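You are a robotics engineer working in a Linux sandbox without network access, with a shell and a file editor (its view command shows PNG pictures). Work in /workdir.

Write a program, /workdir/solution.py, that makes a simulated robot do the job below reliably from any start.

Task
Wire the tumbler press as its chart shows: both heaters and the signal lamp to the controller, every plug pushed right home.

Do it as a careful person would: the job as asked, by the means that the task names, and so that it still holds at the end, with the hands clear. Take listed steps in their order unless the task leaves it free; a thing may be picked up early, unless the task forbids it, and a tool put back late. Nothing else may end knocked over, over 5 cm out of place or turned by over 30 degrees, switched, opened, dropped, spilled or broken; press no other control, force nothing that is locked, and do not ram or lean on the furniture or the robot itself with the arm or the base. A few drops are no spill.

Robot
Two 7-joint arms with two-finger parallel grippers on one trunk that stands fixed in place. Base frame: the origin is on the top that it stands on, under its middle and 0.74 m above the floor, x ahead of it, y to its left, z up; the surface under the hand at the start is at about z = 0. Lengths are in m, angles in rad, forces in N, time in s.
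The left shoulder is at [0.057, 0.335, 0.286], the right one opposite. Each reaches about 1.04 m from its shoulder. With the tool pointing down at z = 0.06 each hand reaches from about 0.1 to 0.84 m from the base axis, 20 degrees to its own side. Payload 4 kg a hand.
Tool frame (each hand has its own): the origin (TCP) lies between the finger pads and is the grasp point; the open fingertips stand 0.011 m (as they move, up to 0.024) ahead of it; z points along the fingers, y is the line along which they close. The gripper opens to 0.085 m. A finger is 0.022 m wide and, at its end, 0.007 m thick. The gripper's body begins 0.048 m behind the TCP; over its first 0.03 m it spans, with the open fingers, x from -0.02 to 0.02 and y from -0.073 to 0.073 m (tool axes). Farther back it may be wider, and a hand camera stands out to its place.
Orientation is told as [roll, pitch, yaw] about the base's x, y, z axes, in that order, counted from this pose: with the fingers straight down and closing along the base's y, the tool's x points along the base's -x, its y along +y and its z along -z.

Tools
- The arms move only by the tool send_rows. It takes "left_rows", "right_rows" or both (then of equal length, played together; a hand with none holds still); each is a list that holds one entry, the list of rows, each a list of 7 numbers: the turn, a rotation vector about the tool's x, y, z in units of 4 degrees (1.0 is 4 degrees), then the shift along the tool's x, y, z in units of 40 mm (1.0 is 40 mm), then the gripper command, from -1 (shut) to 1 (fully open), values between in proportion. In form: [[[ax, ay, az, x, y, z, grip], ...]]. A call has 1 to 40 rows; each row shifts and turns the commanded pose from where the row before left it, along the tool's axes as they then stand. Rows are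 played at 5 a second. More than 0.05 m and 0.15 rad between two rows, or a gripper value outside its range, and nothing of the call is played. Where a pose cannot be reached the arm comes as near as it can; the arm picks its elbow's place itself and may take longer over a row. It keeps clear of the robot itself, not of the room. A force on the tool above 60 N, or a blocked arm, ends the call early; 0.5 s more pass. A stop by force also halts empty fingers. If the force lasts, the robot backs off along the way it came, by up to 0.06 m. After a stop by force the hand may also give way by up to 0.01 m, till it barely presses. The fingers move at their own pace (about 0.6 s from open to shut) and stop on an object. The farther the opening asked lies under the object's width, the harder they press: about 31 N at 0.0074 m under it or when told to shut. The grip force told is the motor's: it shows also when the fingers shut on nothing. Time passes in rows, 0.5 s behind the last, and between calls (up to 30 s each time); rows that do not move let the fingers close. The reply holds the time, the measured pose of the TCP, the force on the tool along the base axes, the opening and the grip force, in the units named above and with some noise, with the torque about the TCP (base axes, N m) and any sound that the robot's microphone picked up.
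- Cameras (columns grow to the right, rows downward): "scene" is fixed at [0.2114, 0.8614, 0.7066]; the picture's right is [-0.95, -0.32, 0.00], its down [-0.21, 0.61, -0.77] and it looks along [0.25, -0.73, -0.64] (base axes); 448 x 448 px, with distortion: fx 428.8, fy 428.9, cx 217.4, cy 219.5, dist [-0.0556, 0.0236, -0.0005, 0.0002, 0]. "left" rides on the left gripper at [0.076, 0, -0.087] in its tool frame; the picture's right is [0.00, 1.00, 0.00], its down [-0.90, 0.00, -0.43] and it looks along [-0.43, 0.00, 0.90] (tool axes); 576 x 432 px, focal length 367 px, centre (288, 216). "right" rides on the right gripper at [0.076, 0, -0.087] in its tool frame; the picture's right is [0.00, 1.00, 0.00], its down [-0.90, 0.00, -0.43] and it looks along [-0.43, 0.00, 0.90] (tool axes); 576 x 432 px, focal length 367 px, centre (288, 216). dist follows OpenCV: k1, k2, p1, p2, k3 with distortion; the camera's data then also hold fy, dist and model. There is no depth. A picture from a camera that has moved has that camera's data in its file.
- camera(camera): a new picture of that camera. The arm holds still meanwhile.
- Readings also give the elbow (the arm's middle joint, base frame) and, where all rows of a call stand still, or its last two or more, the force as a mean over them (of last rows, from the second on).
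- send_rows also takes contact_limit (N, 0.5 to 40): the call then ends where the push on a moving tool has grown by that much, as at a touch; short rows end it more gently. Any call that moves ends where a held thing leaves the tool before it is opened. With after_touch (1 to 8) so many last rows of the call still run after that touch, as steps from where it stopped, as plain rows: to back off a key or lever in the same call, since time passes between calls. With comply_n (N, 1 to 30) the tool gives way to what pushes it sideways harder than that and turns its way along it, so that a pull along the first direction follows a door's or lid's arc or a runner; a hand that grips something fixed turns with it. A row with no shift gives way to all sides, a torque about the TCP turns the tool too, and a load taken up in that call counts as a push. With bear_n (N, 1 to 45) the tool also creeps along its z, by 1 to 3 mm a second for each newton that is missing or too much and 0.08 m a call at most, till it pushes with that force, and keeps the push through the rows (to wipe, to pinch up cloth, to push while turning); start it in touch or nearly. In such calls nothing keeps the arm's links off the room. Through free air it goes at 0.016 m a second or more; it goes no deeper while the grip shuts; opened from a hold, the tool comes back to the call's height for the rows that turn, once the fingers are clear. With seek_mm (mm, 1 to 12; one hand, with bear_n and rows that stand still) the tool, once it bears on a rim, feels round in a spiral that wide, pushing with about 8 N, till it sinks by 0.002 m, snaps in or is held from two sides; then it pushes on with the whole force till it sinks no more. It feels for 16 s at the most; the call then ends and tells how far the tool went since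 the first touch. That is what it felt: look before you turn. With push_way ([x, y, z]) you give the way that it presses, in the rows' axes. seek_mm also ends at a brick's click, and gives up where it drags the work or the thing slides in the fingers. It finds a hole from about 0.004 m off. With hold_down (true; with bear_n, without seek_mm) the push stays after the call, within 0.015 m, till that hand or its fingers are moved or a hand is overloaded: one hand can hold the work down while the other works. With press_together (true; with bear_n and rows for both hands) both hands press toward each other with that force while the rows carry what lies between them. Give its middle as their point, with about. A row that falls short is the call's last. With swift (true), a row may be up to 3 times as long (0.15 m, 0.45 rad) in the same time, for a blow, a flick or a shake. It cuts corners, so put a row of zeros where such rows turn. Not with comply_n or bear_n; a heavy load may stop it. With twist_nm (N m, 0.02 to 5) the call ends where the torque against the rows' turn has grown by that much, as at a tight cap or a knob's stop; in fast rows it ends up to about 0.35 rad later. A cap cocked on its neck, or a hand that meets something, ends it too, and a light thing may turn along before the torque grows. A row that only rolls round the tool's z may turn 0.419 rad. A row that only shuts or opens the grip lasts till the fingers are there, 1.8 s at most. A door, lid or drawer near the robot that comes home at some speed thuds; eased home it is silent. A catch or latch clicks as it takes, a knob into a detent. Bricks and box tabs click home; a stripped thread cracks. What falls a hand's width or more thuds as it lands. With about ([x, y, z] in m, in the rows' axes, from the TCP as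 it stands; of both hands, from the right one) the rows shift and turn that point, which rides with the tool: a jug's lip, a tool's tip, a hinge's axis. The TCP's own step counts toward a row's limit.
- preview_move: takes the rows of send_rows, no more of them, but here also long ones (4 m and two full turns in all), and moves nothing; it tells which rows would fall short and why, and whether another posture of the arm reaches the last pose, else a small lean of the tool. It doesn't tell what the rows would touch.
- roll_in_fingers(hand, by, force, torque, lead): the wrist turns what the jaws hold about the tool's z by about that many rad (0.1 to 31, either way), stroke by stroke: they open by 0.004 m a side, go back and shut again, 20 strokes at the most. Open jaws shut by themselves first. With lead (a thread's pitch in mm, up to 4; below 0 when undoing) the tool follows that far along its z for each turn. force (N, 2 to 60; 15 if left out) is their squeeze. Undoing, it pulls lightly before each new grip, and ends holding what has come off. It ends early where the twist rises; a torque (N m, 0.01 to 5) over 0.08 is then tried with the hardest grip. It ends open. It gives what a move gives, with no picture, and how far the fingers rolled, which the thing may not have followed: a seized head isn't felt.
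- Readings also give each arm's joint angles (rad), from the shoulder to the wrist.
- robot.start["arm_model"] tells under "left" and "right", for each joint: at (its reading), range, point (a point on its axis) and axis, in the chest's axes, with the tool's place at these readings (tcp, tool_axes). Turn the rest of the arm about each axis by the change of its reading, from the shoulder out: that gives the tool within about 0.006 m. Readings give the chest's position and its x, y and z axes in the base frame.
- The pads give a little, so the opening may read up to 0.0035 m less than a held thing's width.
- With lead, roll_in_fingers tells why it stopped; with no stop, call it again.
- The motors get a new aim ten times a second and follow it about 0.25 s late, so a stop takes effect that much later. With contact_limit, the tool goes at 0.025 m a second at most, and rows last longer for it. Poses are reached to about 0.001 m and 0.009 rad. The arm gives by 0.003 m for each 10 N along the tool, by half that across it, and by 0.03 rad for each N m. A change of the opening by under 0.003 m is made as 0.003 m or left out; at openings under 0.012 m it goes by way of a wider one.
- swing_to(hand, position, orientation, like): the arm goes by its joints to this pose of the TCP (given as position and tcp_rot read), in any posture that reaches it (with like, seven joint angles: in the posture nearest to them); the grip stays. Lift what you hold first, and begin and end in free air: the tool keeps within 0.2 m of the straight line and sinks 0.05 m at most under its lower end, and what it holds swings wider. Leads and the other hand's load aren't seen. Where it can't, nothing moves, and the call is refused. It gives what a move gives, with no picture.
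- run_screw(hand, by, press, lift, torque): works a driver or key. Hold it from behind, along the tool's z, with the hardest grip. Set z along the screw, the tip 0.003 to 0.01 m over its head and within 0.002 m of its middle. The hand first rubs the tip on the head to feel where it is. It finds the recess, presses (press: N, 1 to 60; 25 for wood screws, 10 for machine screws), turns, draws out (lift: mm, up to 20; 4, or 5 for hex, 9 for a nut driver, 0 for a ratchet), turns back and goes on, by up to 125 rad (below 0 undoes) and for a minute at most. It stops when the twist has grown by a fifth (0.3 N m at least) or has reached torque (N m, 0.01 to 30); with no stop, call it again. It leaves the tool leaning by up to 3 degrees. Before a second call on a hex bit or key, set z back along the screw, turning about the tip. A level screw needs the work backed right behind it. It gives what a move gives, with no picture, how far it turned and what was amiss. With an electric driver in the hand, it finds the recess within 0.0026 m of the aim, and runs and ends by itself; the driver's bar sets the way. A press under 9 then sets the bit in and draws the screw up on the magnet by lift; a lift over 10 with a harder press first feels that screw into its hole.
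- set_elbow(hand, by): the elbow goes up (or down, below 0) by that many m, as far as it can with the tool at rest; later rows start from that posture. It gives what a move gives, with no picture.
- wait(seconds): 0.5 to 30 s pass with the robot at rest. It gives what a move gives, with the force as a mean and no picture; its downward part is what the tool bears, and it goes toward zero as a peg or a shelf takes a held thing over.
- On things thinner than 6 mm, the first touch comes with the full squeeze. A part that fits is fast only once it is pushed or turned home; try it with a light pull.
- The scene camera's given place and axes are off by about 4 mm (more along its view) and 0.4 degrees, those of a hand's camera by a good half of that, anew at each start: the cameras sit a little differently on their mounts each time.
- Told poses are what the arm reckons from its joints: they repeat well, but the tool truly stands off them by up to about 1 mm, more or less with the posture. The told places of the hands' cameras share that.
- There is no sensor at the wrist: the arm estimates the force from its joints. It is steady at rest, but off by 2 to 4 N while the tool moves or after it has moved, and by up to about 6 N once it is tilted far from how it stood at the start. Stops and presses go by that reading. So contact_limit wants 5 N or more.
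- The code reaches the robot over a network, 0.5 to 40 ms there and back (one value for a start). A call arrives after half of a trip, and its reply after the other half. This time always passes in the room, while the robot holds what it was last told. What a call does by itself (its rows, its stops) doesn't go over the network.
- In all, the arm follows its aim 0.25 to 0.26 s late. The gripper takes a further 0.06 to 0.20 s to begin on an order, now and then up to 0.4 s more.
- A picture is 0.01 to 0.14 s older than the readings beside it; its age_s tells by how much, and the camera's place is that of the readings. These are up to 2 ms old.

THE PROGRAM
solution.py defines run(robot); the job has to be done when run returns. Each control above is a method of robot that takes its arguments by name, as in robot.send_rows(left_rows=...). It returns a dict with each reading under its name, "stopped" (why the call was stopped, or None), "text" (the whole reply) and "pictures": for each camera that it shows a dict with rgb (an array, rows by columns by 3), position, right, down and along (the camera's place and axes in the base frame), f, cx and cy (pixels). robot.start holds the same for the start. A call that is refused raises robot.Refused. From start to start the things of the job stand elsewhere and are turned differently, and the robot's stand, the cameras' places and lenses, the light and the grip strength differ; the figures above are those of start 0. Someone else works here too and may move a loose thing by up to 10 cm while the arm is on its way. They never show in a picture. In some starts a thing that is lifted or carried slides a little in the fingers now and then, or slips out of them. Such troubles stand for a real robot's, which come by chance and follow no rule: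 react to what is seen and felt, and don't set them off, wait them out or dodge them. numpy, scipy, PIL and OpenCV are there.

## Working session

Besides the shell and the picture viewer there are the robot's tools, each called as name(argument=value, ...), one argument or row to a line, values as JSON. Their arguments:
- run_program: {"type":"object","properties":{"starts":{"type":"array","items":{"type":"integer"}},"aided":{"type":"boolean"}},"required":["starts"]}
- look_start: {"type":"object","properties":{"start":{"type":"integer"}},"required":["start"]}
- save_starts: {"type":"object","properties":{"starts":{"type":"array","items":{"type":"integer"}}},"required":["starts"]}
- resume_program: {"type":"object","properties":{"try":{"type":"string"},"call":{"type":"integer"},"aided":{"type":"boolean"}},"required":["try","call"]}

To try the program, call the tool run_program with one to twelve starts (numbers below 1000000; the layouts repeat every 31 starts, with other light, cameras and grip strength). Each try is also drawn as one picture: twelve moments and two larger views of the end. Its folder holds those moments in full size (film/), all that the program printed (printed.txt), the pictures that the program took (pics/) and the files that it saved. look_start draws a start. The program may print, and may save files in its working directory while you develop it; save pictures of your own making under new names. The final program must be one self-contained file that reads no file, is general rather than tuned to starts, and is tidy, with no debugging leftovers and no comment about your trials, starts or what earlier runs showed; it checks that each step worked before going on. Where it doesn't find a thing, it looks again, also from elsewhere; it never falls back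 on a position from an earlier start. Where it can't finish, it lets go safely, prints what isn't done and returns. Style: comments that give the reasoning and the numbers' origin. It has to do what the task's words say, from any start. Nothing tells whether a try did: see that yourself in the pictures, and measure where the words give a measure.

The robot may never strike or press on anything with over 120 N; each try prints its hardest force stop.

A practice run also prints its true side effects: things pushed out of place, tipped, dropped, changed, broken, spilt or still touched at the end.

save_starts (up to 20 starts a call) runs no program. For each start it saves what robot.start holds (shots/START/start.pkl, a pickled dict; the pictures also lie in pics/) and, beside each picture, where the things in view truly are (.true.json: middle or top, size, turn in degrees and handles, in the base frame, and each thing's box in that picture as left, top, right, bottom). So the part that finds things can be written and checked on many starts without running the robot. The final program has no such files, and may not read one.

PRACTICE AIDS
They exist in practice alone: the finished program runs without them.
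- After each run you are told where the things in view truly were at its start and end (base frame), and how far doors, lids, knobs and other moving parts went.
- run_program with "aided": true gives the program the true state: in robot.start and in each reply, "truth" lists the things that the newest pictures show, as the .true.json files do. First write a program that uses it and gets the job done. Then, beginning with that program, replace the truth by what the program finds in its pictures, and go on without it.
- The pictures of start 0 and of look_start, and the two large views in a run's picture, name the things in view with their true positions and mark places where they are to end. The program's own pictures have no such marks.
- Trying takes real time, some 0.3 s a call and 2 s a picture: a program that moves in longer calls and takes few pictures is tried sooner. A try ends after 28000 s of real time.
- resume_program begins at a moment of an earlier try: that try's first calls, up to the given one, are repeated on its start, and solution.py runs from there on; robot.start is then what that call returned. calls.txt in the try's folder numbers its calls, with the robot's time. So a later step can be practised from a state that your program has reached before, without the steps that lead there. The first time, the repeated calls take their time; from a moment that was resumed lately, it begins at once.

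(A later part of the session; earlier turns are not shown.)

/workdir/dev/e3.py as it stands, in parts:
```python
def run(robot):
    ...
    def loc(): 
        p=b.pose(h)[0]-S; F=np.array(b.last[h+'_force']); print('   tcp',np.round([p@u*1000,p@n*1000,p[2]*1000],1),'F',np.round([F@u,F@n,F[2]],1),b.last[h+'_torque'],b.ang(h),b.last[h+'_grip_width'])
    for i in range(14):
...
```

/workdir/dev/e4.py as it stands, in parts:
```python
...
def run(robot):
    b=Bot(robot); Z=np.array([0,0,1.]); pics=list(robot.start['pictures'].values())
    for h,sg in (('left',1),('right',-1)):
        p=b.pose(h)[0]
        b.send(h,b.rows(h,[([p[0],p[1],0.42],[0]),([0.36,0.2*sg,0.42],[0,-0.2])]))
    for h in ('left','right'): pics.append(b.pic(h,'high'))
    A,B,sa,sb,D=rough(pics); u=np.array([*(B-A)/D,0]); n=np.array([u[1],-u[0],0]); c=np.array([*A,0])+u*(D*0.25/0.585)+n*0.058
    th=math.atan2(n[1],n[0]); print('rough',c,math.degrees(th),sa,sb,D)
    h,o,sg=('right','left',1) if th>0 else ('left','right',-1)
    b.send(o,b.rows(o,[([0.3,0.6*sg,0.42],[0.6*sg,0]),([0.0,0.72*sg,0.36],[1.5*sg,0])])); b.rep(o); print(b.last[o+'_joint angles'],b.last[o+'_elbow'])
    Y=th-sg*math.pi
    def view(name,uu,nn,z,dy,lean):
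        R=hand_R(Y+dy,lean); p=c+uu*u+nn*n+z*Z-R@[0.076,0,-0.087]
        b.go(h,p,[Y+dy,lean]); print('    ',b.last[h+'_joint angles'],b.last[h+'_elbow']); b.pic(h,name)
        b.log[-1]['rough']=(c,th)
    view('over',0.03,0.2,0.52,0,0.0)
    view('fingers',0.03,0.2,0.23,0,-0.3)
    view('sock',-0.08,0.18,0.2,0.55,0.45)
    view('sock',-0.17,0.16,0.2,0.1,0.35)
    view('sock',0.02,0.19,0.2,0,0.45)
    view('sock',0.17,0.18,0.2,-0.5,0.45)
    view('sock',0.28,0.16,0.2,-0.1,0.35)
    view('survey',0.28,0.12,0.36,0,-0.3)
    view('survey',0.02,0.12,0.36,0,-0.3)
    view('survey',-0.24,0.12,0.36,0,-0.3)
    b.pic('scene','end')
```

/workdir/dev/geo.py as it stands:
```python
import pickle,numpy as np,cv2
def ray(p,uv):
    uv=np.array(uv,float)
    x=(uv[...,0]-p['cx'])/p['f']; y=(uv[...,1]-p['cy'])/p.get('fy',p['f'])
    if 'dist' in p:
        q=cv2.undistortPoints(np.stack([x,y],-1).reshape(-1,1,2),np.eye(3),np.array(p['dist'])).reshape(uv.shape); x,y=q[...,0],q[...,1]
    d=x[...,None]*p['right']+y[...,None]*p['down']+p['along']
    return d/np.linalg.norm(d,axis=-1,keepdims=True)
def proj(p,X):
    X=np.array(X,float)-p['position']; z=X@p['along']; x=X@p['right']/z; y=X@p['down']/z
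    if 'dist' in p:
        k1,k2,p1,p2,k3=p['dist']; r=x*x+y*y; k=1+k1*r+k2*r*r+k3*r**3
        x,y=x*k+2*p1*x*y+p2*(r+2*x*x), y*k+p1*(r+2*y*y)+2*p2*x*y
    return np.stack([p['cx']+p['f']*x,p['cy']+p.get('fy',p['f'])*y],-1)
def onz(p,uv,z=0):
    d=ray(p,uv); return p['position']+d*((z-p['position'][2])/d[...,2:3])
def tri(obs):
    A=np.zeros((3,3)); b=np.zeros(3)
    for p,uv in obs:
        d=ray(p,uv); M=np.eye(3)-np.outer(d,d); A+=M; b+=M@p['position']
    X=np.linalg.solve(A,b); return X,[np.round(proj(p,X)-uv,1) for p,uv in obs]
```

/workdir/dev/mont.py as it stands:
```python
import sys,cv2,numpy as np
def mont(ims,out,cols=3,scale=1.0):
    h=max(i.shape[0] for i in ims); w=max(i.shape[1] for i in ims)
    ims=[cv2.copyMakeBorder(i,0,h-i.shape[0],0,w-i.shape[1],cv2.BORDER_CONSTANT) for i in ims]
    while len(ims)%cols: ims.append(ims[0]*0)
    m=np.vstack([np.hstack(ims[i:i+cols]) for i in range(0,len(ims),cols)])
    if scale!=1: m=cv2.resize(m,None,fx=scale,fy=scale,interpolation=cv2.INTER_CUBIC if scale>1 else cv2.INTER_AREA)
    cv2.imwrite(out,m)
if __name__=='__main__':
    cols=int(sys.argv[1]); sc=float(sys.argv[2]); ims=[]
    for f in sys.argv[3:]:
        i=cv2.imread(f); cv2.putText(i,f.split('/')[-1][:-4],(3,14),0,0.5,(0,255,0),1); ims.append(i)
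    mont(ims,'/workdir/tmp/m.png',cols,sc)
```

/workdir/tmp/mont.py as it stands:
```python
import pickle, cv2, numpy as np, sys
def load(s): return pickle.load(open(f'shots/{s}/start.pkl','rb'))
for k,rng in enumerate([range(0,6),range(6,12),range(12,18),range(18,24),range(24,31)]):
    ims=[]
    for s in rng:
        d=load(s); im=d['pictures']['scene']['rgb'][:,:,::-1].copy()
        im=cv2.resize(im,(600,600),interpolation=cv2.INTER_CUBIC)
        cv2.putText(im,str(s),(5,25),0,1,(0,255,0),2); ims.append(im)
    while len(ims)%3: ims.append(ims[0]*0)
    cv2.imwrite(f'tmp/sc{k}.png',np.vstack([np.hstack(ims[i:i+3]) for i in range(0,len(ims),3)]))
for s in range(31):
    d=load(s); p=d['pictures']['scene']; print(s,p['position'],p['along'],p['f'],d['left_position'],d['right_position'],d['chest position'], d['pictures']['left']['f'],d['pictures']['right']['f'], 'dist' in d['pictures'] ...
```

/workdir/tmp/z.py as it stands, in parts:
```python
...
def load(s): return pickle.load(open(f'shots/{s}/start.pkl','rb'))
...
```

View /workdir/tmp/m.png

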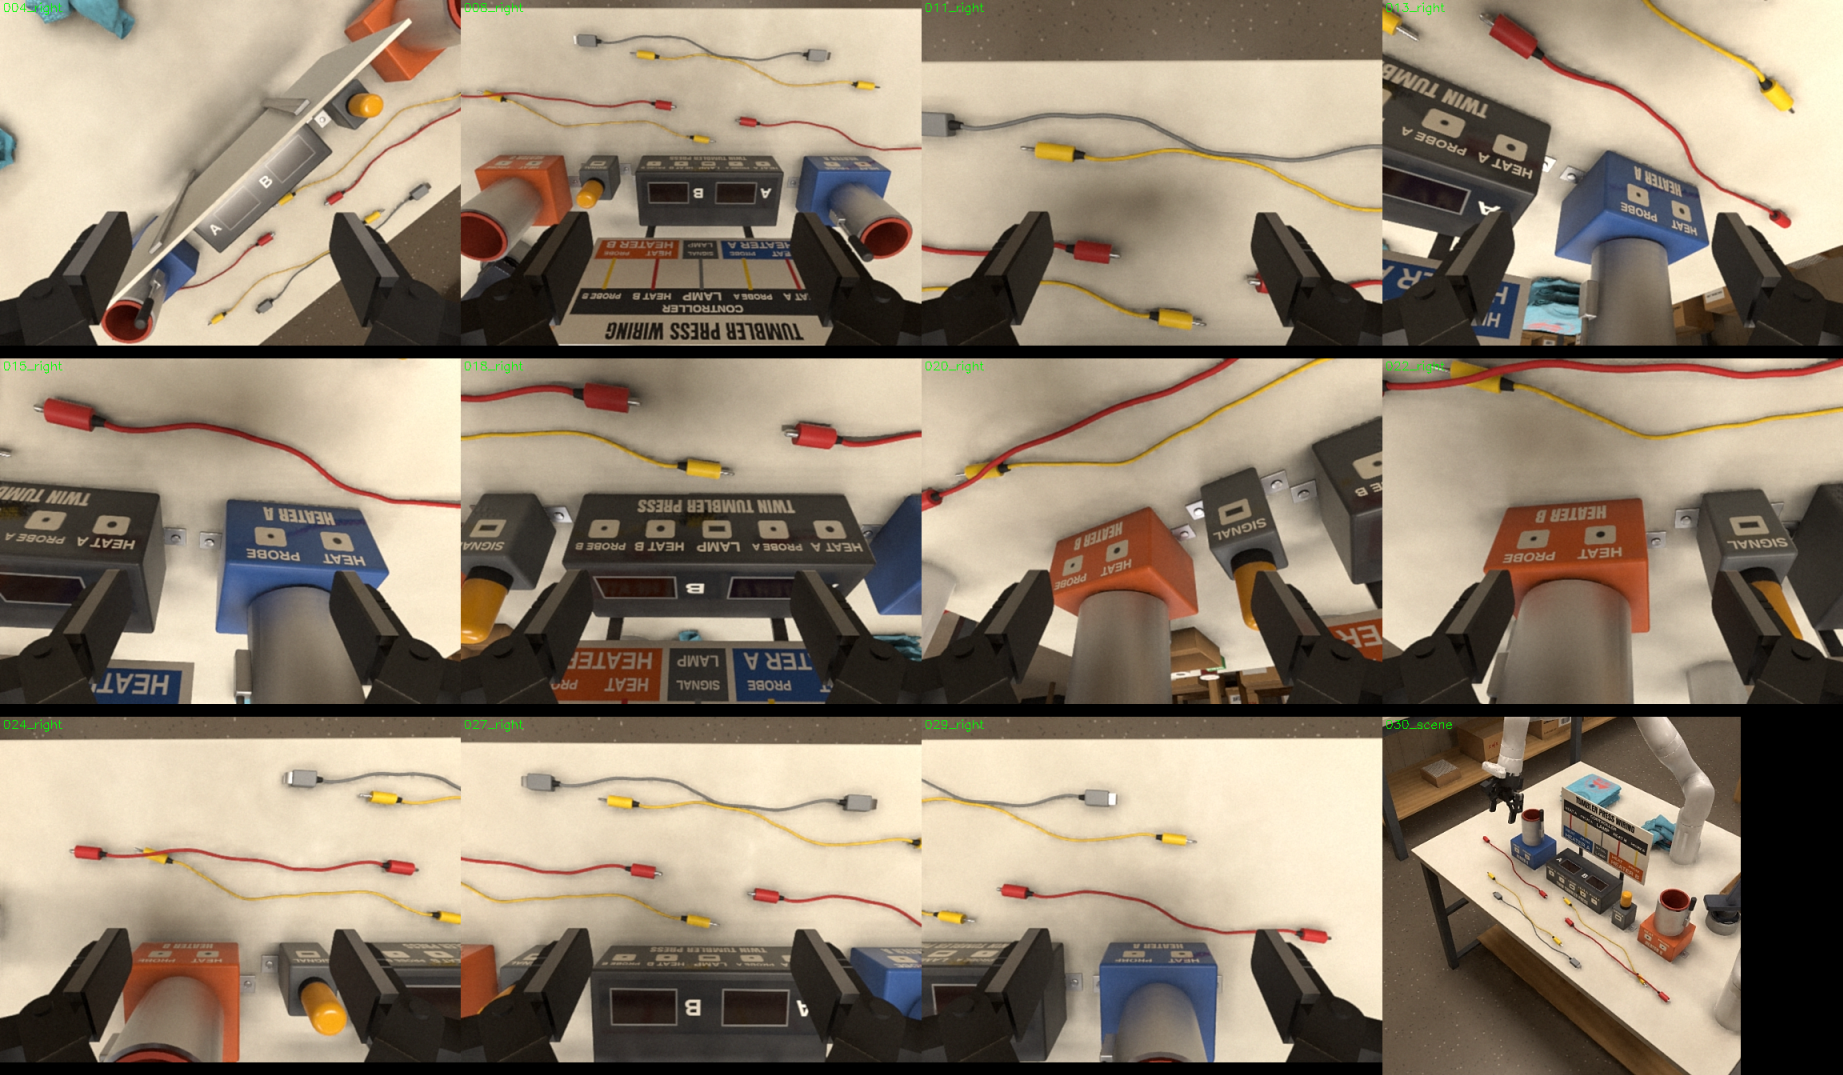

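```bash
cd /workdir
sed -i "s/    view('over',0.03,0.2,0.52,0,0.0)/    b.go(h,c+0.1*n+0.38*Z,[Y,-0.2])/; s/view('survey',\([-0-9.]*\),0.12/view('survey',\1,0.105/; s/view('fingers',0.03,0.2,0.23,0,-0.3)/view('fingers',0.03,0.19,0.25,0,-0.35)/" dev/e4.py
(echo "_p=print
def print(*a): _p(*a,file=open('dbg.txt','a'))"; cat dev/base.py dev/e4.py) > solution.py
```

```text
(no output)
```

run_program(
  starts=[0,5,9,17,24,14,16],
  aided=true,
)

```text
start 0: the program ran to its end; ended at 30 s after 25 calls; force stops 0; side effects: none; picture: runs/008_start0/film.png
truly, at the start (base frame, m): heater lead middle [0.637, -0.141, 0.004]; heater plug middle [0.796, -0.239, 0.008], turned -122.0 degrees; heater plug middle [0.479, -0.042, 0.008], turned 58.0 degrees; probe lead middle [0.652, -0.025, 0.003]; probe plug middle [0.773, -0.169, 0.006], turned -140.0 degrees; probe plug middle [0.532, 0.122, 0.007], turned 40.0 degrees; lamp lead middle [0.517, 0.133, 0.003]; lamp plug middle [0.658, 0.011, 0.006], turned -128.0 degrees; lamp plug middle [0.38, 0.259, 0.006], turned 47.0 degrees; heater lead middle [0.341, 0.187, 0.005]; heater plug middle [0.424, 0.02, 0.008], turned -155.0 degrees; heater plug middle [0.258, 0.354, 0.008], turned 25.0 degrees; probe lead middle [0.279, 0.27, 0.004]; probe plug middle [0.335, 0.099, 0.006], turned -178.0 degrees; probe plug middle [0.18, 0.43, 0.006], turned 34.0 degrees
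truly, at the end (base frame, m): heater lead middle [0.637, -0.141, 0.004]; heater plug middle [0.796, -0.239, 0.008], turned -122.0 degrees; heater plug middle [0.479, -0.042, 0.008], turned 58.0 degrees; probe lead middle [0.652, -0.025, 0.003]; probe plug middle [0.773, -0.169, 0.006], turned -140.0 degrees; probe plug middle [0.532, 0.122, 0.007], turned 40.0 degrees; lamp lead middle [0.517, 0.133, 0.003]; lamp plug middle [0.658, 0.011, 0.006], turned -128.0 degrees; lamp plug middle [0.38, 0.259, 0.006], turned 47.0 degrees; heater lead middle [0.341, 0.187, 0.005]; heater plug middle [0.424, 0.02, 0.008], turned -155.0 degrees; heater plug middle [0.258, 0.354, 0.008], turned 25.0 degrees; probe lead middle [0.279, 0.27, 0.004]; probe plug middle [0.335, 0.099, 0.006], turned -178.0 degrees; probe plug middle [0.18, 0.43, 0.006], turned 34.0 degrees

start 5: the program ran to its end; ended at 29 s after 25 calls; force stops 0; side effects: none; picture: runs/008_start5/film.png
truly, at the start (base frame, m): heater lead middle [0.592, -0.26, 0.004]; heater plug middle [0.696, -0.415, 0.008], turned -146.0 degrees; heater plug middle [0.488, -0.105, 0.008], turned 34.0 degrees; probe lead middle [0.63, -0.161, 0.003]; probe plug middle [0.77, -0.288, 0.006], turned -133.0 degrees; probe plug middle [0.491, -0.032, 0.006], turned 47.0 degrees; lamp lead middle [0.471, 0.106, 0.003]; lamp plug middle [0.602, -0.026, 0.006], turned -135.0 degrees; lamp plug middle [0.34, 0.239, 0.006], turned 45.0 degrees; heater lead middle [0.274, 0.04, 0.004]; heater plug middle [0.411, -0.088, 0.008], turned -134.0 degrees; heater plug middle [0.13, 0.161, 0.008], turned 53.0 degrees; probe lead middle [0.234, 0.118, 0.003]; probe plug middle [0.324, -0.015, 0.006],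 turned -175.0 degrees; probe plug middle [0.099, 0.232, 0.006], turned 40.0 degrees
truly, at the end (base frame, m): heater lead middle [0.592, -0.26, 0.004]; heater plug middle [0.696, -0.415, 0.008], turned -146.0 degrees; heater plug middle [0.488, -0.105, 0.008], turned 34.0 degrees; probe lead middle [0.63, -0.161, 0.003]; probe plug middle [0.77, -0.288, 0.006], turned -133.0 degrees; probe plug middle [0.491, -0.032, 0.006], turned 47.0 degrees; lamp lead middle [0.471, 0.106, 0.003]; lamp plug middle [0.602, -0.026, 0.006], turned -135.0 degrees; lamp plug middle [0.34, 0.239, 0.006], turned 45.0 degrees; heater lead middle [0.274, 0.04, 0.004]; heater plug middle [0.411, -0.088, 0.008], turned -134.0 degrees; heater plug middle [0.13, 0.161, 0.008], turned 53.0 degrees; probe lead middle [0.234, 0.118, 0.003]; probe plug middle [0.324, -0.015, 0.006], turned -175.0 degrees; probe plug middle [0.099, 0.232, 0.006], turned 40.0 degrees

start 9: the program ran to its end; ended at 31 s after 25 calls; force stops 0; side effects: none; picture: runs/008_start9/film.png
truly, at the start (base frame, m): heater lead middle [0.554, -0.224, 0.004]; heater plug middle [0.666, -0.373, 0.008], turned -143.0 degrees; heater plug middle [0.441, -0.075, 0.008], turned 37.0 degrees; probe lead middle [0.591, -0.117, 0.003]; probe plug middle [0.707, -0.265, 0.006], turned -142.0 degrees; probe plug middle [0.475, 0.033, 0.006], turned 38.0 degrees; lamp lead middle [0.516, 0.022, 0.003]; lamp plug middle [0.651, -0.107, 0.006], turned -134.0 degrees; lamp plug middle [0.381, 0.15, 0.006], turned 46.0 degrees; heater lead middle [0.257, 0.13, 0.005]; heater plug middle [0.376, -0.013, 0.008], turned -139.0 degrees; heater plug middle [0.135, 0.272, 0.008], turned 40.0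 degrees; probe lead middle [0.298, 0.079, 0.003]; probe plug middle [0.458, -0.021, 0.007], turned -122.0 degrees; probe plug middle [0.138, 0.18, 0.007], turned 58.0 degrees
truly, at the end (base frame, m): heater lead middle [0.554, -0.224, 0.004]; heater plug middle [0.666, -0.373, 0.008], turned -143.0 degrees; heater plug middle [0.441, -0.075, 0.008], turned 37.0 degrees; probe lead middle [0.591, -0.117, 0.003]; probe plug middle [0.707, -0.265, 0.006], turned -142.0 degrees; probe plug middle [0.475, 0.033, 0.006], turned 38.0 degrees; lamp lead middle [0.516, 0.022, 0.003]; lamp plug middle [0.651, -0.107, 0.006], turned -134.0 degrees; lamp plug middle [0.381, 0.15, 0.006], turned 46.0 degrees; heater lead middle [0.257, 0.13, 0.005]; heater plug middle [0.376, -0.013, 0.008], turned -139.0 degrees; heater plug middle [0.135, 0.272, 0.008], turned 40.0 degrees; probe lead middle [0.298, 0.079, 0.003]; probe plug middle [0.458, -0.021, 0.007], turned -122.0 degrees; probe plug middle [0.138, 0.18, 0.007], turned 58.0 degrees

start 17: the program ran to its end; ended at 33 s after 25 calls; force stops 0; side effects: none; picture: runs/008_start17/film.png
truly, at the start (base frame, m): heater lead middle [0.598, -0.168, 0.004]; heater plug middle [0.749, -0.278, 0.008], turned -126.0 degrees; heater plug middle [0.447, -0.058, 0.008], turned 54.0 degrees; probe lead middle [0.715, -0.192, 0.003]; probe plug middle [0.843, -0.33, 0.006], turned -137.0 degrees; probe plug middle [0.587, -0.053, 0.006], turned 43.0 degrees; lamp lead middle [0.509, 0.076, 0.003]; lamp plug middle [0.638, -0.059, 0.006], turned -136.0 degrees; lamp plug middle [0.38, 0.211, 0.006], turned 44.0 degrees; heater lead middle [0.37, 0.126, 0.004]; heater plug middle [0.497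, -0.01, 0.008], turned -138.0 degrees; heater plug middle [0.244, 0.263, 0.008], turned 42.0 degrees; probe lead middle [0.302, 0.195, 0.003]; probe plug middle [0.435, 0.062, 0.006], turned -136.0 degrees; probe plug middle [0.166, 0.326, 0.007], turned 46.0 degrees
truly, at the end (base frame, m): heater lead middle [0.598, -0.168, 0.004]; heater plug middle [0.749, -0.278, 0.008], turned -126.0 degrees; heater plug middle [0.447, -0.058, 0.008], turned 54.0 degrees; probe lead middle [0.715, -0.192, 0.003]; probe plug middle [0.843, -0.33, 0.006], turned -137.0 degrees; probe plug middle [0.587, -0.053, 0.006], turned 43.0 degrees; lamp lead middle [0.509, 0.076, 0.003]; lamp plug middle [0.638, -0.059, 0.006], turned -136.0 degrees; lamp plug middle [0.38, 0.211, 0.006], turned 44.0 degrees; heater lead middle [0.37, 0.126, 0.004]; heater plug middle [0.497, -0.01, 0.008], turned -138.0 degrees; heater plug middle [0.244, 0.263, 0.008], turned 42.0 degrees; probe lead middle [0.302, 0.195, 0.003]; probe plug middle [0.435, 0.062, 0.006], turned -136.0 degrees; probe plug middle [0.166, 0.326, 0.007], turned 46.0 degrees

start 24: the program ran to its end; ended at 31 s after 25 calls; force stops 0; side effects: none; picture: runs/008_start24/film.png
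truly, at the start (base frame, m): heater lead middle [0.59, -0.212, 0.004]; heater plug middle [0.71, -0.356, 0.008], turned -141.0 degrees; heater plug middle [0.474, -0.065, 0.008], turned 34.0 degrees; probe lead middle [0.581, -0.274, 0.003]; probe plug middle [0.715, -0.407, 0.006], turned -135.0 degrees; probe plug middle [0.449, -0.139, 0.006], turned 45.0 degrees; lamp lead middle [0.486, -0.048, 0.003]; lamp plug middle [0.614, -0.183, 0.006], turned -138.0 degrees; lamp plug middle [0.352, 0.079, 0.007], turned 53.0 degrees; heater lead middle [0.201, 0.115, 0.004]; heater plug middle [0.332, -0.017, 0.008], turned -135.0 degrees; heater plug middle [0.069, 0.248, 0.008], turned 45.0 degrees; probe lead middle [0.301, 0.172, 0.003]; probe plug middle [0.403, 0.016, 0.006], turned -149.0 degrees; probe plug middle [0.194, 0.326, 0.006], turned 35.0 degrees
truly, at the end (base frame, m): heater lead middle [0.59, -0.212, 0.004]; heater plug middle [0.71, -0.356, 0.008], turned -141.0 degrees; heater plug middle [0.474, -0.065, 0.008], turned 34.0 degrees; probe lead middle [0.581, -0.274, 0.003]; probe plug middle [0.715, -0.407, 0.006], turned -135.0 degrees; probe plug middle [0.449, -0.139, 0.006], turned 45.0 degrees; lamp lead middle [0.486, -0.048, 0.003]; lamp plug middle [0.614, -0.183, 0.006], turned -138.0 degrees; lamp plug middle [0.352, 0.079, 0.007], turned 53.0 degrees; heater lead middle [0.201, 0.115, 0.004]; heater plug middle [0.332, -0.017, 0.008], turned -135.0 degrees; heater plug middle [0.069, 0.248, 0.008], turned 45.0 degrees; probe lead middle [0.301, 0.172, 0.003]; probe plug middle [0.403, 0.016, 0.006], turned -149.0 degrees; probe plug middle [0.194, 0.326, 0.006], turned 35.0 degrees

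start 14: the program ran to its end; ended at 31 s after 25 calls; force stops 0; side effects: none; picture: runs/008_start14/film.png
truly, at the start (base frame, m): heater lead middle [0.291, -0.188, 0.004]; heater plug middle [0.226, -0.36, 0.008], turned 167.0 degrees; heater plug middle [0.395, -0.032, 0.008], turned -40.0 degrees; probe lead middle [0.22, -0.23, 0.003]; probe plug middle [0.112, -0.385, 0.006], turned 149.0 degrees; probe plug middle [0.327, -0.075, 0.006], turned -38.0 degrees; lamp lead middle [0.464, -0.152, 0.003]; lamp plug middle [0.348, -0.298, 0.006], turned 141.0 degrees; lamp plug middle [0.58, -0.006, 0.006], turned -39.0 degrees; heater lead middle [0.586, 0.059, 0.004]; heater plug middle [0.434, -0.05, 0.008], turned 126.0 degrees; heater plug middle [0.737, 0.167, 0.008], turned -54.0 degrees; probe lead middle [0.664, 0.225, 0.003]; probe plug middle [0.568, 0.063, 0.007], turned 149.0 degrees; probe plug middle [0.76, 0.388, 0.007], turned -31.0 degrees
truly, at the end (base frame, m): heater lead middle [0.291, -0.188, 0.004]; heater plug middle [0.226, -0.36, 0.008], turned 167.0 degrees; heater plug middle [0.395, -0.032, 0.008], turned -40.0 degrees; probe lead middle [0.22, -0.23, 0.003]; probe plug middle [0.112, -0.385, 0.006], turned 149.0 degrees; probe plug middle [0.327, -0.075, 0.006], turned -38.0 degrees; lamp lead middle [0.464, -0.152, 0.003]; lamp plug middle [0.348, -0.298, 0.006], turned 141.0 degrees; lamp plug middle [0.58, -0.006, 0.006], turned -39.0 degrees; heater lead middle [0.586, 0.059, 0.004]; heater plug middle [0.434, -0.05, 0.008], turned 126.0 degrees; heater plug middle [0.737, 0.167, 0.008], turned -54.0 degrees; probe lead middle [0.664, 0.225, 0.003]; probe plug middle [0.568, 0.063,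 0.007], turned 149.0 degrees; probe plug middle [0.76, 0.388, 0.007], turned -31.0 degrees

start 16: the program ran to its end; ended at 31 s after 25 calls; force stops 0; side effects: none; picture: runs/008_start16/film.png
truly, at the start (base frame, m): heater lead middle [0.646, -0.146, 0.004]; heater plug middle [0.769, -0.286, 0.008], turned -139.0 degrees; heater plug middle [0.522, -0.006, 0.008], turned 41.0 degrees; probe lead middle [0.75, -0.155, 0.003]; probe plug middle [0.902, -0.267, 0.006], turned -127.0 degrees; probe plug middle [0.599, -0.041, 0.006], turned 53.0 degrees; lamp lead middle [0.538, 0.073, 0.003]; lamp plug middle [0.673, -0.056, 0.006], turned -134.0 degrees; lamp plug middle [0.403, 0.202, 0.006], turned 46.0 degrees; heater lead middle [0.298, 0.155, 0.004]; heater plug middle [0.421, 0.014, 0.008], turned -139.0 degrees; heater plug middle [0.176, 0.296, 0.008], turned 41.0 degrees; probe lead middle [0.396, 0.186, 0.003]; probe plug middle [0.532, 0.054, 0.007], turned -134.0 degrees; probe plug middle [0.26, 0.317, 0.007], turned 46.0 degrees
truly, at the end (base frame, m): heater lead middle [0.646, -0.146, 0.004]; heater plug middle [0.769, -0.286, 0.008], turned -139.0 degrees; heater plug middle [0.522, -0.006, 0.008], turned 41.0 degrees; probe lead middle [0.75, -0.155, 0.003]; probe plug middle [0.902, -0.267, 0.006], turned -127.0 degrees; probe plug middle [0.599, -0.041, 0.006], turned 53.0 degrees; lamp lead middle [0.538, 0.073, 0.003]; lamp plug middle [0.673, -0.056, 0.006], turned -134.0 degrees; lamp plug middle [0.403, 0.202, 0.006], turned 46.0 degrees; heater lead middle [0.298, 0.155, 0.004]; heater plug middle [0.421, 0.014, 0.008], turned -139.0 degrees; heater plug middle [0.176, 0.296, 0.008],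 turned 41.0 degrees; probe lead middle [0.396, 0.186, 0.003]; probe plug middle [0.532, 0.054, 0.007], turned -134.0 degrees; probe plug middle [0.26, 0.317, 0.007], turned 46.0 degrees
```

```bash
cd /workdir; cat > tmp/t.py <<'E'
import sys,glob; sys.path.insert(0,'dev')
from geo import *; from mont import mont
from scipy.spatial.transform import Rotation as Rot
np.set_printoptions(precision=2,suppress=True,linewidth=200)
R0=np.diag([-1.,1,-1]); ims=[]
for f in sorted(glob.glob('runs/00[78]*/log.pkl')):
    L=pickle.load(open(f,'rb')); o=[]
    for l in L[2:-1]:
        h=l['cam']; p=np.array(l['last'][h+'_position']); R=Rot.from_euler('xyz',l['last'][h+'_tcp_rot']).as_matrix()@R0; P=l['pic']
        o.append([*(R.T@(P['position']-p)*1000),*(R.T@P['along']*1000)])
        if l['name']=='fingers' and len(ims)<2: ims.append(cv2.resize(P['rgb'][232:,:,::-1],None,fx=3,fy=3,interpolation=cv2.INTER_CUBIC))
    print(f,np.mean(o,0),np.std(o,0))
mont([(255*(i/255.)**0.6).astype(np.uint8) for i in ims],'tmp/m.png',1)
E
python3 tmp/t.py
```

```text
runs/007_start11/log.pkl [  75.19    0.55  -88.13 -430.39   -0.22  902.66] [0.41 0.24 0.29 0.45 0.44 0.2 ]
runs/007_start20/log.pkl [  74.96    0.03  -86.25 -430.16   -0.56  902.77] [0.33 0.28 0.33 0.49 0.69 0.2 ]
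runs/008_start0/log.pkl [  75.48    0.73  -86.23 -430.29    0.69  902.68] [0.33 0.18 0.2  0.5  0.73 0.25]
runs/008_start14/log.pkl [  75.88    0.55  -88.12 -429.51   -0.99  903.06] [0.42 0.12 0.18 0.5  0.95 0.24]
runs/008_start16/log.pkl [  75.41    0.56  -86.43 -430.99   -1.23  902.35] [0.48 0.25 0.28 0.61 0.98 0.34]
runs/008_start17/log.pkl [  76.34    0.76  -86.13 -429.34   -0.05  903.14] [0.35 0.27 0.34 0.42 0.69 0.21]
runs/008_start24/log.pkl [  76.27    0.35  -86.38 -431.59    0.55  902.1 ] [0.24 0.26 0.36 0.42 0.79 0.19]
runs/008_start5/log.pkl [  76.02    0.83  -86.3  -431.4     1.28  902.17] [0.25 0.1  0.2  0.51 0.81 0.23]
runs/008_start9/log.pkl [  74.92    0.04  -86.24 -429.98   -0.12  902.85] [0.36 0.26 0.34 0.63 0.48 0.33]
```

View /workdir/tmp/m.png

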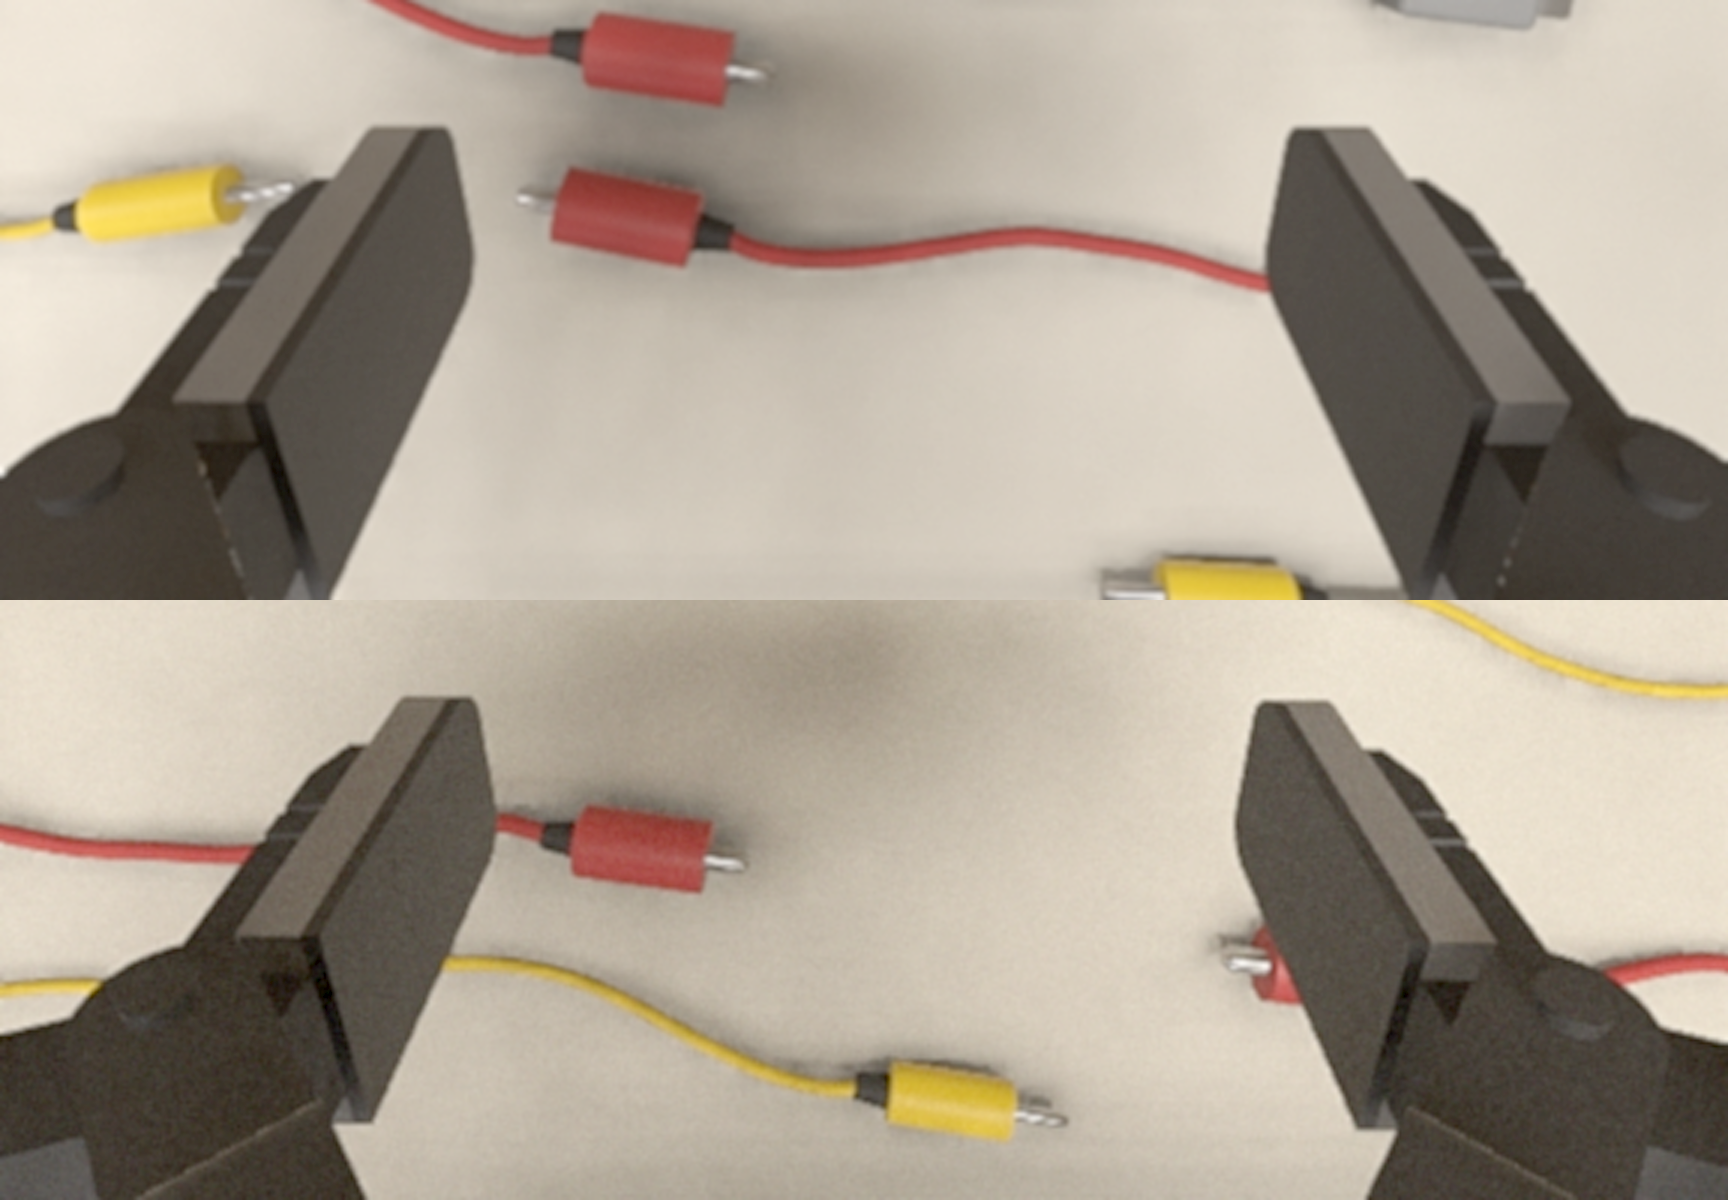

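```bash
cd /workdir; cat > tmp/cal.py <<'E'
import sys,glob,math,time; sys.path.insert(0,'dev')
from geo import *; from mont import mont
from scipy.spatial.transform import Rotation as Rot
from scipy.optimize import least_squares
from scipy.ndimage import map_coordinates
np.set_printoptions(precision=2,suppress=True,linewidth=200)
R0=np.diag([-1.,1,-1]); Z=np.array([0,0,1.])
CAMP=np.array([0.076,0,-0.087]); a=math.asin(0.4305); CAMR=np.array([[0,1,0],[-math.cos(a),0,-math.sin(a)],[-math.sin(a),0,math.cos(a)]]).T
def pj(pos,R,X,f=367.1,k=0):
    Y=(np.asarray(X)-pos)@R; xy=Y[...,:2]/Y[...,2:]; return xy*f*(1+k*(xy**2).sum(-1,keepdims=True))+[288,216]
def samp(im,uv): return map_coordinates(im,[uv[...,1],uv[...,0]],order=1,mode='nearest')
def fedges(w,g=(0.011,0.011,0.011,0.011,0,0.0075)):
    P=[];T=[];O=[]
    zt,zt2,xr,xf,dy,th=g
    for s in (1,-1):
        y=w/2+dy
        for A,B,n in [((xr,y+0.002,zt),(xr,y+0.006,zt),4),((0.007,y,zt2),(-0.007,y,zt2),8),((-xf,y,0.006),(-xf,y,-0.018),12),((xr,y+th,0.0095),(xr,y+th,0.004),5)]:
            A=np.array(A)*[1,s,1];B=np.array(B)*[1,s,1]
            for t in np.linspace(0,1,n): P.append(A+(B-A)*t); T.append((B-A)/np.linalg.norm(B-A)); O.append([0,s*(y+0.004),0])
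    return np.array(P),np.array(T),np.array(O)
def normals(pos,R,P,T,O):
    q=pj(pos,R,P); d=pj(pos,R,P+0.001*T)-q; d/=np.linalg.norm(d,axis=1,keepdims=True); nr=d[:,::-1]*[1,-1]
    nr*=np.sign(((q-pj(pos,R,O))*nr).sum(1))[:,None]; return q,nr
def fingers(rgb,w):
    V=cv2.GaussianBlur(rgb.max(2).astype(np.float32),(0,0),0.7); P,T,O=fedges(w)
    q,nr=normals(CAMP,CAMR,P,T,O)
    r=np.arange(-0.009,0.0091,0.0006); D=np.stack(np.meshgrid(r,r,r),-1).reshape(-1,1,3)
    Q=pj(CAMP+D,CAMR,P); sc=(samp(V,Q+2*nr)-samp(V,Q-2*nr)).mean(1); q=Q[sc.argmax()]
    s=np.arange(-4,4.01,0.25); pr=samp(V,q[:,None]+s[None,:,None]*nr[:,None]); lo=pr[:,:4].mean(1); hi=pr[:,-4:].mean(1)
    g=np.maximum(np.diff(pr,axis=1),0)**2; e=(g*(s[1:]+s[:-1])/2).sum(1)/(g.sum(1)+1e-9); ok=hi>1.5*lo+10
    return q+e[:,None]*nr,nr,ok
SU=np.array([-0.27,-0.22,-0.096,-0.048,0,0.048,0.096,0.195,0.307,0.357]); KIND='hphplhplhp'
RES=0.0005
def templ(k):
    x,z=np.meshgrid(np.arange(-128,129)*RES/4,np.arange(-104,105)*RES/4); r=0.003
    d=np.hypot(np.maximum(abs(x)-0.0125+r,0),np.maximum(abs(z)-0.01+r,0)); t=(d<r)*1.0
    t[{'h':np.hypot(x,z)<0.0033,'p':np.hypot(x,z)<0.0023,'l':(abs(x)<0.0067)&(abs(z)<0.0033)}[k]]=0
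    return cv2.GaussianBlur(t,(0,0),4)[::4,::4].astype(np.float32)
TP={k:templ(k) for k in 'hpl'}
def frame(x): u=np.array([-math.sin(x[2]),math.cos(x[2]),0]); n=np.array([math.cos(x[2]),math.sin(x[2]),0]); return np.array([x[0],x[1],0]),u,n
def rect(rgb,pos,R,o,u,hu,hz):
    U,H=np.meshgrid(np.arange(-round(hu/RES),round(hu/RES)+1)*RES,np.arange(-round(hz/RES),round(hz/RES)+1)*RES)
    uv=pj(pos,R,o+U[...,None]*u+H[...,None]*Z).astype(np.float32)
    return cv2.remap(rgb.min(2).astype(np.float32),uv[...,0],uv[...,1],cv2.INTER_LINEAR)
def find(rgb,pos,R,S,u,k,rad=0.006):
    q=pj(pos,R,S)
    if (S-pos)@R[:,2]<0.05 or not(25<q[0]<551 and 20<q[1]<262): return None
    im=rect(rgb,pos,R,S,u,0.016+rad,0.013+rad); m=cv2.matchTemplate(im,TP[k],cv2.TM_CCOEFF_NORMED)
    i,j=np.unravel_index(m.argmax(),m.shape)
    if m[i,j]<0.7 or i in(0,m.shape[0]-1) or j in (0,m.shape[1]-1): return None
    sub=lambda a,b,c:0.5*(a-c)/(a-2*b+c)
    X=S+u*(j+sub(*m[i,j-1:j+2])-m.shape[1]//2)*RES+Z*(i+sub(*m[i-1:i+2,j])-m.shape[0]//2)*RES
    return pj(pos,R,X),m[i,j]
def coarse(views,x0):
    c,u,n=frame(x0); maps=[]
    for rgb,pos,R in views:
        m=cv2.matchTemplate(rect(rgb,pos,R,c+0.045*u+0.045*Z,u,0.4,0.06),TP['h'],cv2.TM_CCOEFF_NORMED)
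        maps.append(cv2.dilate(np.maximum(np.nan_to_num(m)-0.4,0),np.ones((7,7))))
    G=np.stack(np.meshgrid(np.arange(-0.04,0.041,0.002),np.arange(-0.04,0.041,0.002),np.radians(np.arange(-7,7.1,0.4))),-1).reshape(-1,3)
    su=G[:,:1]+SU*np.cos(G[:,2:]); sn=G[:,1:2]-SU*np.sin(G[:,2:]); sc=0
    for (rgb,pos,R),m in zip(views,maps):
        pu,pn,pz=(pos-c)@u,(pos-c)@n,pos[2]; t=pn/(pn-sn); uu=pu+t*(su-pu); zz=pz+t*(0.045-pz)
        sc=sc+map_coordinates(m,[(zz-0.045)/RES+m.shape[0]//2,(uu-0.045)/RES+m.shape[1]//2],order=0).sum(1)
    g=G[sc.argmax()]; o=c+g[0]*u+g[1]*n; return np.array([o[0],o[1],x0[2]+g[2]]),sc.max()
if __name__=='__main__':
  DATA=[]
  for f in sorted(glob.glob('runs/00[78]*/log.pkl')):
    L=pickle.load(open(f,'rb')); views=[]; tools=[]; told=[]
    for l in L[2:-1]:
        h=l['cam']; p=np.array(l['last'][h+'_position']); R=Rot.from_euler('xyz',l['last'][h+'_tcp_rot']).as_matrix()@R0; P=l['pic']
        if l['name']=='fingers': w=l['last'][h+'_grip_width']; fq,fn,ok=fingers(P['rgb'],w)
        if l['name']=='sock':
            tools.append((p,R,P['rgb'])); Rc=np.array([P['right'],P['down'],P['along']]).T; Rt=Rc@CAMR.T; told.append((P['position']-Rt@CAMP,Rt,P['rgb']))
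    def fres(e,g=None):
        P=fedges(w,*([g] if g is not None else []))[0]; return (((pj(CAMP+e[:3],CAMR@Rot.from_rotvec(e[3:6]).as_matrix(),P)-fq)*fn).sum(1))[ok]
    e=least_squares(lambda e:np.r_[fres(e),e[3:]/0.004],np.zeros(6),loss='soft_l1').x
    views=[(rgb,p+R@(CAMP+e[:3]),R@CAMR) for p,R,rgb in tools]; c,th=L[4]['rough']
    t=time.time(); x,sc=coarse(views,[c[0],c[1],th]); c2,u,n=frame(x); obs=[]
    for i,(rgb,pos,R) in enumerate(views):
        for j in range(10):
            r=find(rgb,pos,R,c2+SU[j]*u+0.045*Z,u,KIND[j])
            if r: obs.append((i,j,*r))
    print(f,ok.sum(),'e',e*1000,'rms',np.std(fres(e)).round(2),'coarse',(c2-c)[:2]*1000,np.degrees([x[2],th]),round(sc,1),len(obs),np.mean([o[3] for o in obs]).round(2),round(time.time()-t,1))
    DATA.append(dict(f=f,w=w,fq=fq,fn=fn,ok=ok,tools=[t[:2] for t in tools],told=[t[:2] for t in told],obs=obs,x=x,e=e))
  pickle.dump(DATA,open('tmp/cal.pkl','wb'))
E
python3 tmp/cal.py
cat > tmp/cal2.py <<'E'
import sys; sys.path.insert(0,'tmp')
from cal import *
D=pickle.load(open('tmp/cal.pkl','rb'))
for src in ('tools','told'):
    def res(v,full=False):
        g=v[:6]; su=v[6:16].copy(); su[4]=0; sn=v[16:26].copy(); sn[4]=0; sz=v[26:36]; f=v[36]; k=v[37]; out=[]; rs=[];rf=[]
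        for m,d in enumerate(D):
            e=v[38+9*m:][:6]; c,u,n=frame(v[44+9*m:][:3]); Rc=CAMR@Rot.from_rotvec(e[3:]).as_matrix()
            r=(((pj(CAMP+e[:3],Rc,fedges(d['w'],g)[0],f,k)-d['fq'])*d['fn']).sum(1))[d['ok']]; rf.append(r); out.append(r)
            r=np.array([pj(d[src][i][0]+d[src][i][1]@(CAMP+e[:3]),d[src][i][1]@Rc,c+su[j]*u+sn[j]*n+sz[j]*Z,f,k)-q for i,j,q,_ in d['obs']]).ravel(); rs.append(r); out.append(r)
            out.append(e/np.array([0.003]*3+[0.005]*3)*0.5)
        out.append([(sn[2]-sn[6])*1e4,(f-367.1)*FIX,k*1000*FIX])
        return (rf,rs) if full else np.concatenate(out)
    for FIX in (100,0):
        v=np.r_[0.011,0.011,0.011,0.011,0,0.0075,SU,SU*0,SU*0+0.045,367.1,0,np.concatenate([np.r_[d['e'],d['x']] for d in D])]
        v=least_squares(res,v,x_scale='jac',max_nfev=12).x; rf,rs=res(v,True)
        print(src,'g',v[:6]*1000,'f',v[36],v[37]); print(v[6:36].reshape(3,10)*1000); print(np.array([np.std(r) for r in rf]),np.array([np.std(r) for r in rs]))
        if FIX: print(v[38:].reshape(-1,9)*[1000,1000,1000,1000,1000,1000,1000,1000,57.296])
E
python3 tmp/cal2.py
```

```text
runs/007_start11/log.pkl 43 e [-3.78 -0.34  4.69  1.12 -0.96 -0.12] rms 0.87 coarse [1.41 7.07] [-45.2 -45. ] 9.6 19 0.97 0.4
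runs/007_start20/log.pkl 58 e [-3.94 -0.   -6.02 40.9  -0.69 -4.03] rms 1.03 coarse [-4.24 -4.24] [45.2 45. ] 8.8 19 0.98 0.4
runs/008_start0/log.pkl 46 e [ 1.64 -2.67  1.33  2.96  0.03 -1.72] rms 0.88 coarse [ -3.65 -16.81] [44.81 42.21] 8.2 18 0.97 0.4
runs/008_start14/log.pkl 43 e [0.46 0.93 1.82 0.8  0.03 2.14] rms 0.64 coarse [-7.05  1.5 ] [-45.11 -45.71] 9.4 18 0.96 0.4
runs/008_start16/log.pkl 44 e [-2.48 -0.38  2.59  2.01  1.53  0.9 ] rms 0.79 coarse [-2.83 -2.83] [44.8 45. ] 10.1 18 0.98 0.4
runs/008_start17/log.pkl 42 e [ 2.36  0.88  0.19  0.34  0.57 -0.16] rms 0.63 coarse [-12.73  -1.41] [44.8 45. ] 9.5 17 0.98 0.4
runs/008_start24/log.pkl 44 e [-3.6   0.24  3.28  1.72  1.4   0.52] rms 0.77 coarse [-8.34  5.86] [45.  43.6] 8.9 18 0.95 0.4
runs/008_start5/log.pkl 58 e [-1.61 -0.64 -6.01 36.08 -0.36 -1.3 ] rms 1.13 coarse [-4.22 -1.47] [45.11 45.71] 13.4 23 0.97 0.4
runs/008_start9/log.pkl 47 e [-0.32  1.41  0.06  3.41  0.84  2.21] rms 0.87 coarse [-1.57 -4.19] [44.68 42.88] 8.9 19 0.96 0.4
tools g [20.85 20.75  1.85 19.93  4.5   9.02] f 367.1000156080404 2.1589969741378796e-09
[[-2.73e+02 -2.18e+02 -9.61e+01 -4.81e+01  1.08e+09  4.80e+01  9.72e+01  1.95e+02  3.08e+02  3.62e+02]
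 [-4.60e+00 -3.52e+00 -1.54e+00 -9.03e-01 -1.81e+08  5.94e-01 -1.54e+00  2.45e+00  3.83e+00  4.74e+00]
 [ 4.49e+01  4.52e+01  4.54e+01  4.54e+01  4.55e+01  4.54e+01  4.33e+01  4.53e+01  4.53e+01  4.56e+01]]
[0.12 0.44 0.15 0.38 0.25 0.1  0.14 0.67 0.16] [0.26 0.22 0.21 0.25 0.4  0.26 0.28 0.24 0.39]
[[  -3.82   -0.21    4.38    2.56   -1.82    0.3   297.1    21.18  -44.26]
 [  -0.5     0.2    -3.98   -6.3    -2.28   -3.94  473.47 -127.17   45.8 ]
 [   2.06   -3.46    1.17   -1.8     3.8    -4.29  402.95  -55.99   45.8 ]
 [   0.84    1.23    1.63   -2.72   -1.07    3.37  367.63   20.56  -44.28]
 [  -2.29   -0.26    2.37   -0.12    0.54    1.69  473.43 -127.37   45.68]
 [   2.92    0.56   -0.12   -3.14    2.92   -0.93  474.25 -127.18   45.69]
 [  -3.57    0.36    3.07    1.04    0.93    2.09  403.32 -126.53   45.8 ]
 [   1.     -0.4    -4.64   -1.38   -2.17   -0.76  403.56 -126.35   45.79]
 [  -0.14    1.39   -0.49    1.03    1.62    2.23  404.01 -126.55   45.76]]
tools g [20.69 20.56  2.14 19.61  4.47  9.03] f 368.3040582430815 0.0017403908077846416
[[-2.73e+02 -2.18e+02 -9.61e+01 -4.81e+01 -1.72e+08  4.80e+01  9.72e+01  1.95e+02  3.08e+02  3.62e+02]
 [-4.95e+00 -3.70e+00 -1.60e+00 -9.43e-01  1.54e+08  5.37e-01 -1.60e+00  2.47e+00  3.92e+00  4.74e+00]
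 [ 4.44e+01  4.49e+01  4.51e+01  4.51e+01  4.52e+01  4.51e+01  4.29e+01  4.50e+01  4.50e+01  4.52e+01]]
[0.12 0.44 0.15 0.38 0.25 0.1  0.14 0.67 0.16] [0.26 0.22 0.21 0.25 0.4  0.26 0.29 0.23 0.39]
told g [ 39.9   36.49 -10.54  33.4   11.29  12.02] f 367.10000985925507 4.172237845958153e-09
[[-2.73e+02 -2.18e+02 -9.62e+01 -4.81e+01  6.79e+08  4.81e+01  9.61e+01  1.95e+02  3.08e+02  3.62e+02]
 [ 1.19e-01  2.52e-02  9.75e-02  7.14e-02  1.82e+09 -3.56e-01  9.75e-02 -3.04e-01 -5.30e-01 -2.78e-01]
 [ 4.47e+01  4.47e+01  4.47e+01  4.48e+01  4.47e+01  4.45e+01  4.50e+01  4.48e+01  4.50e+01  4.55e+01]]
[0.22 0.44 0.21 0.38 0.28 0.13 0.12 0.67 0.18] [0.48 0.19 0.3  0.41 0.63 0.26 0.21 0.19 0.35]
[[  -4.     -0.29    4.82    8.11   -1.18    0.48  296.09   21.4   -45.15]
 [  -0.21    0.01   -4.33   -5.77   -0.91   -3.64  472.95 -127.85   44.91]
 [   2.86   -3.31    1.56   -5.15    0.96   -4.17  402.88  -56.64   44.82]
 [   0.88    1.13    1.94    1.62    0.11    2.76  367.39   20.31  -45.16]
 [  -1.77    0.49    2.91   -2.94   -4.      3.66  472.75 -128.07   44.77]
 [   4.05    0.51    0.51  -10.91    3.58   -0.8   474.82 -127.73   44.88]
 [  -3.33    0.74    3.47    0.81   -1.42    2.34  403.59 -126.68   44.97]
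 [   1.23   -0.5    -5.06    0.74   -1.84   -1.14  404.49 -127.02   44.99]
 [   0.54    1.58   -0.14   -2.54    1.14    2.53  402.98 -127.49   44.85]]
told g [ 39.87  36.38 -10.35  33.2   11.28  12.04] f 367.9866276468828 0.002774854354635191
[[-2.73e+02 -2.18e+02 -9.61e+01 -4.81e+01 -5.23e+08  4.82e+01  9.61e+01  1.95e+02  3.08e+02  3.62e+02]
 [-1.69e-01 -8.04e-02  7.96e-02  4.56e-02  4.42e+08 -5.05e-01  7.96e-02 -3.32e-01 -4.73e-01 -2.98e-01]
 [ 4.42e+01  4.44e+01  4.45e+01  4.46e+01  4.45e+01  4.41e+01  4.47e+01  4.45e+01  4.48e+01  4.52e+01]]
[0.22 0.44 0.21 0.38 0.28 0.13 0.12 0.67 0.18] [0.47 0.19 0.31 0.41 0.62 0.27 0.21 0.19 0.35]
```

```bash
cd /workdir; cat > tmp/t.py <<'E'
import sys; sys.path.insert(0,'tmp')
from cal import *
D=pickle.load(open('tmp/cal.pkl','rb')); ims=[]
for d in [D[0],D[1],D[7]]:
    L=pickle.load(open(d['f'],'rb')); rgb=[l for l in L if l['name']=='fingers'][0]['pic']['rgb']
    for x0 in (90,385):
        im=cv2.resize(rgb[250:420,x0:x0+100,::-1],None,fx=3,fy=3,interpolation=cv2.INTER_CUBIC)
        for q,o in zip(d['fq'],d['ok']): cv2.circle(im,(int((q[0]-x0+0.5)*3),int((q[1]-250+0.5)*3)),2,(0,255,0) if o else (0,0,255),-1)
        ims.append(im)
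mont(ims,'tmp/m.png',6)
E
python3 tmp/t.py
```

```text
(no output)
```

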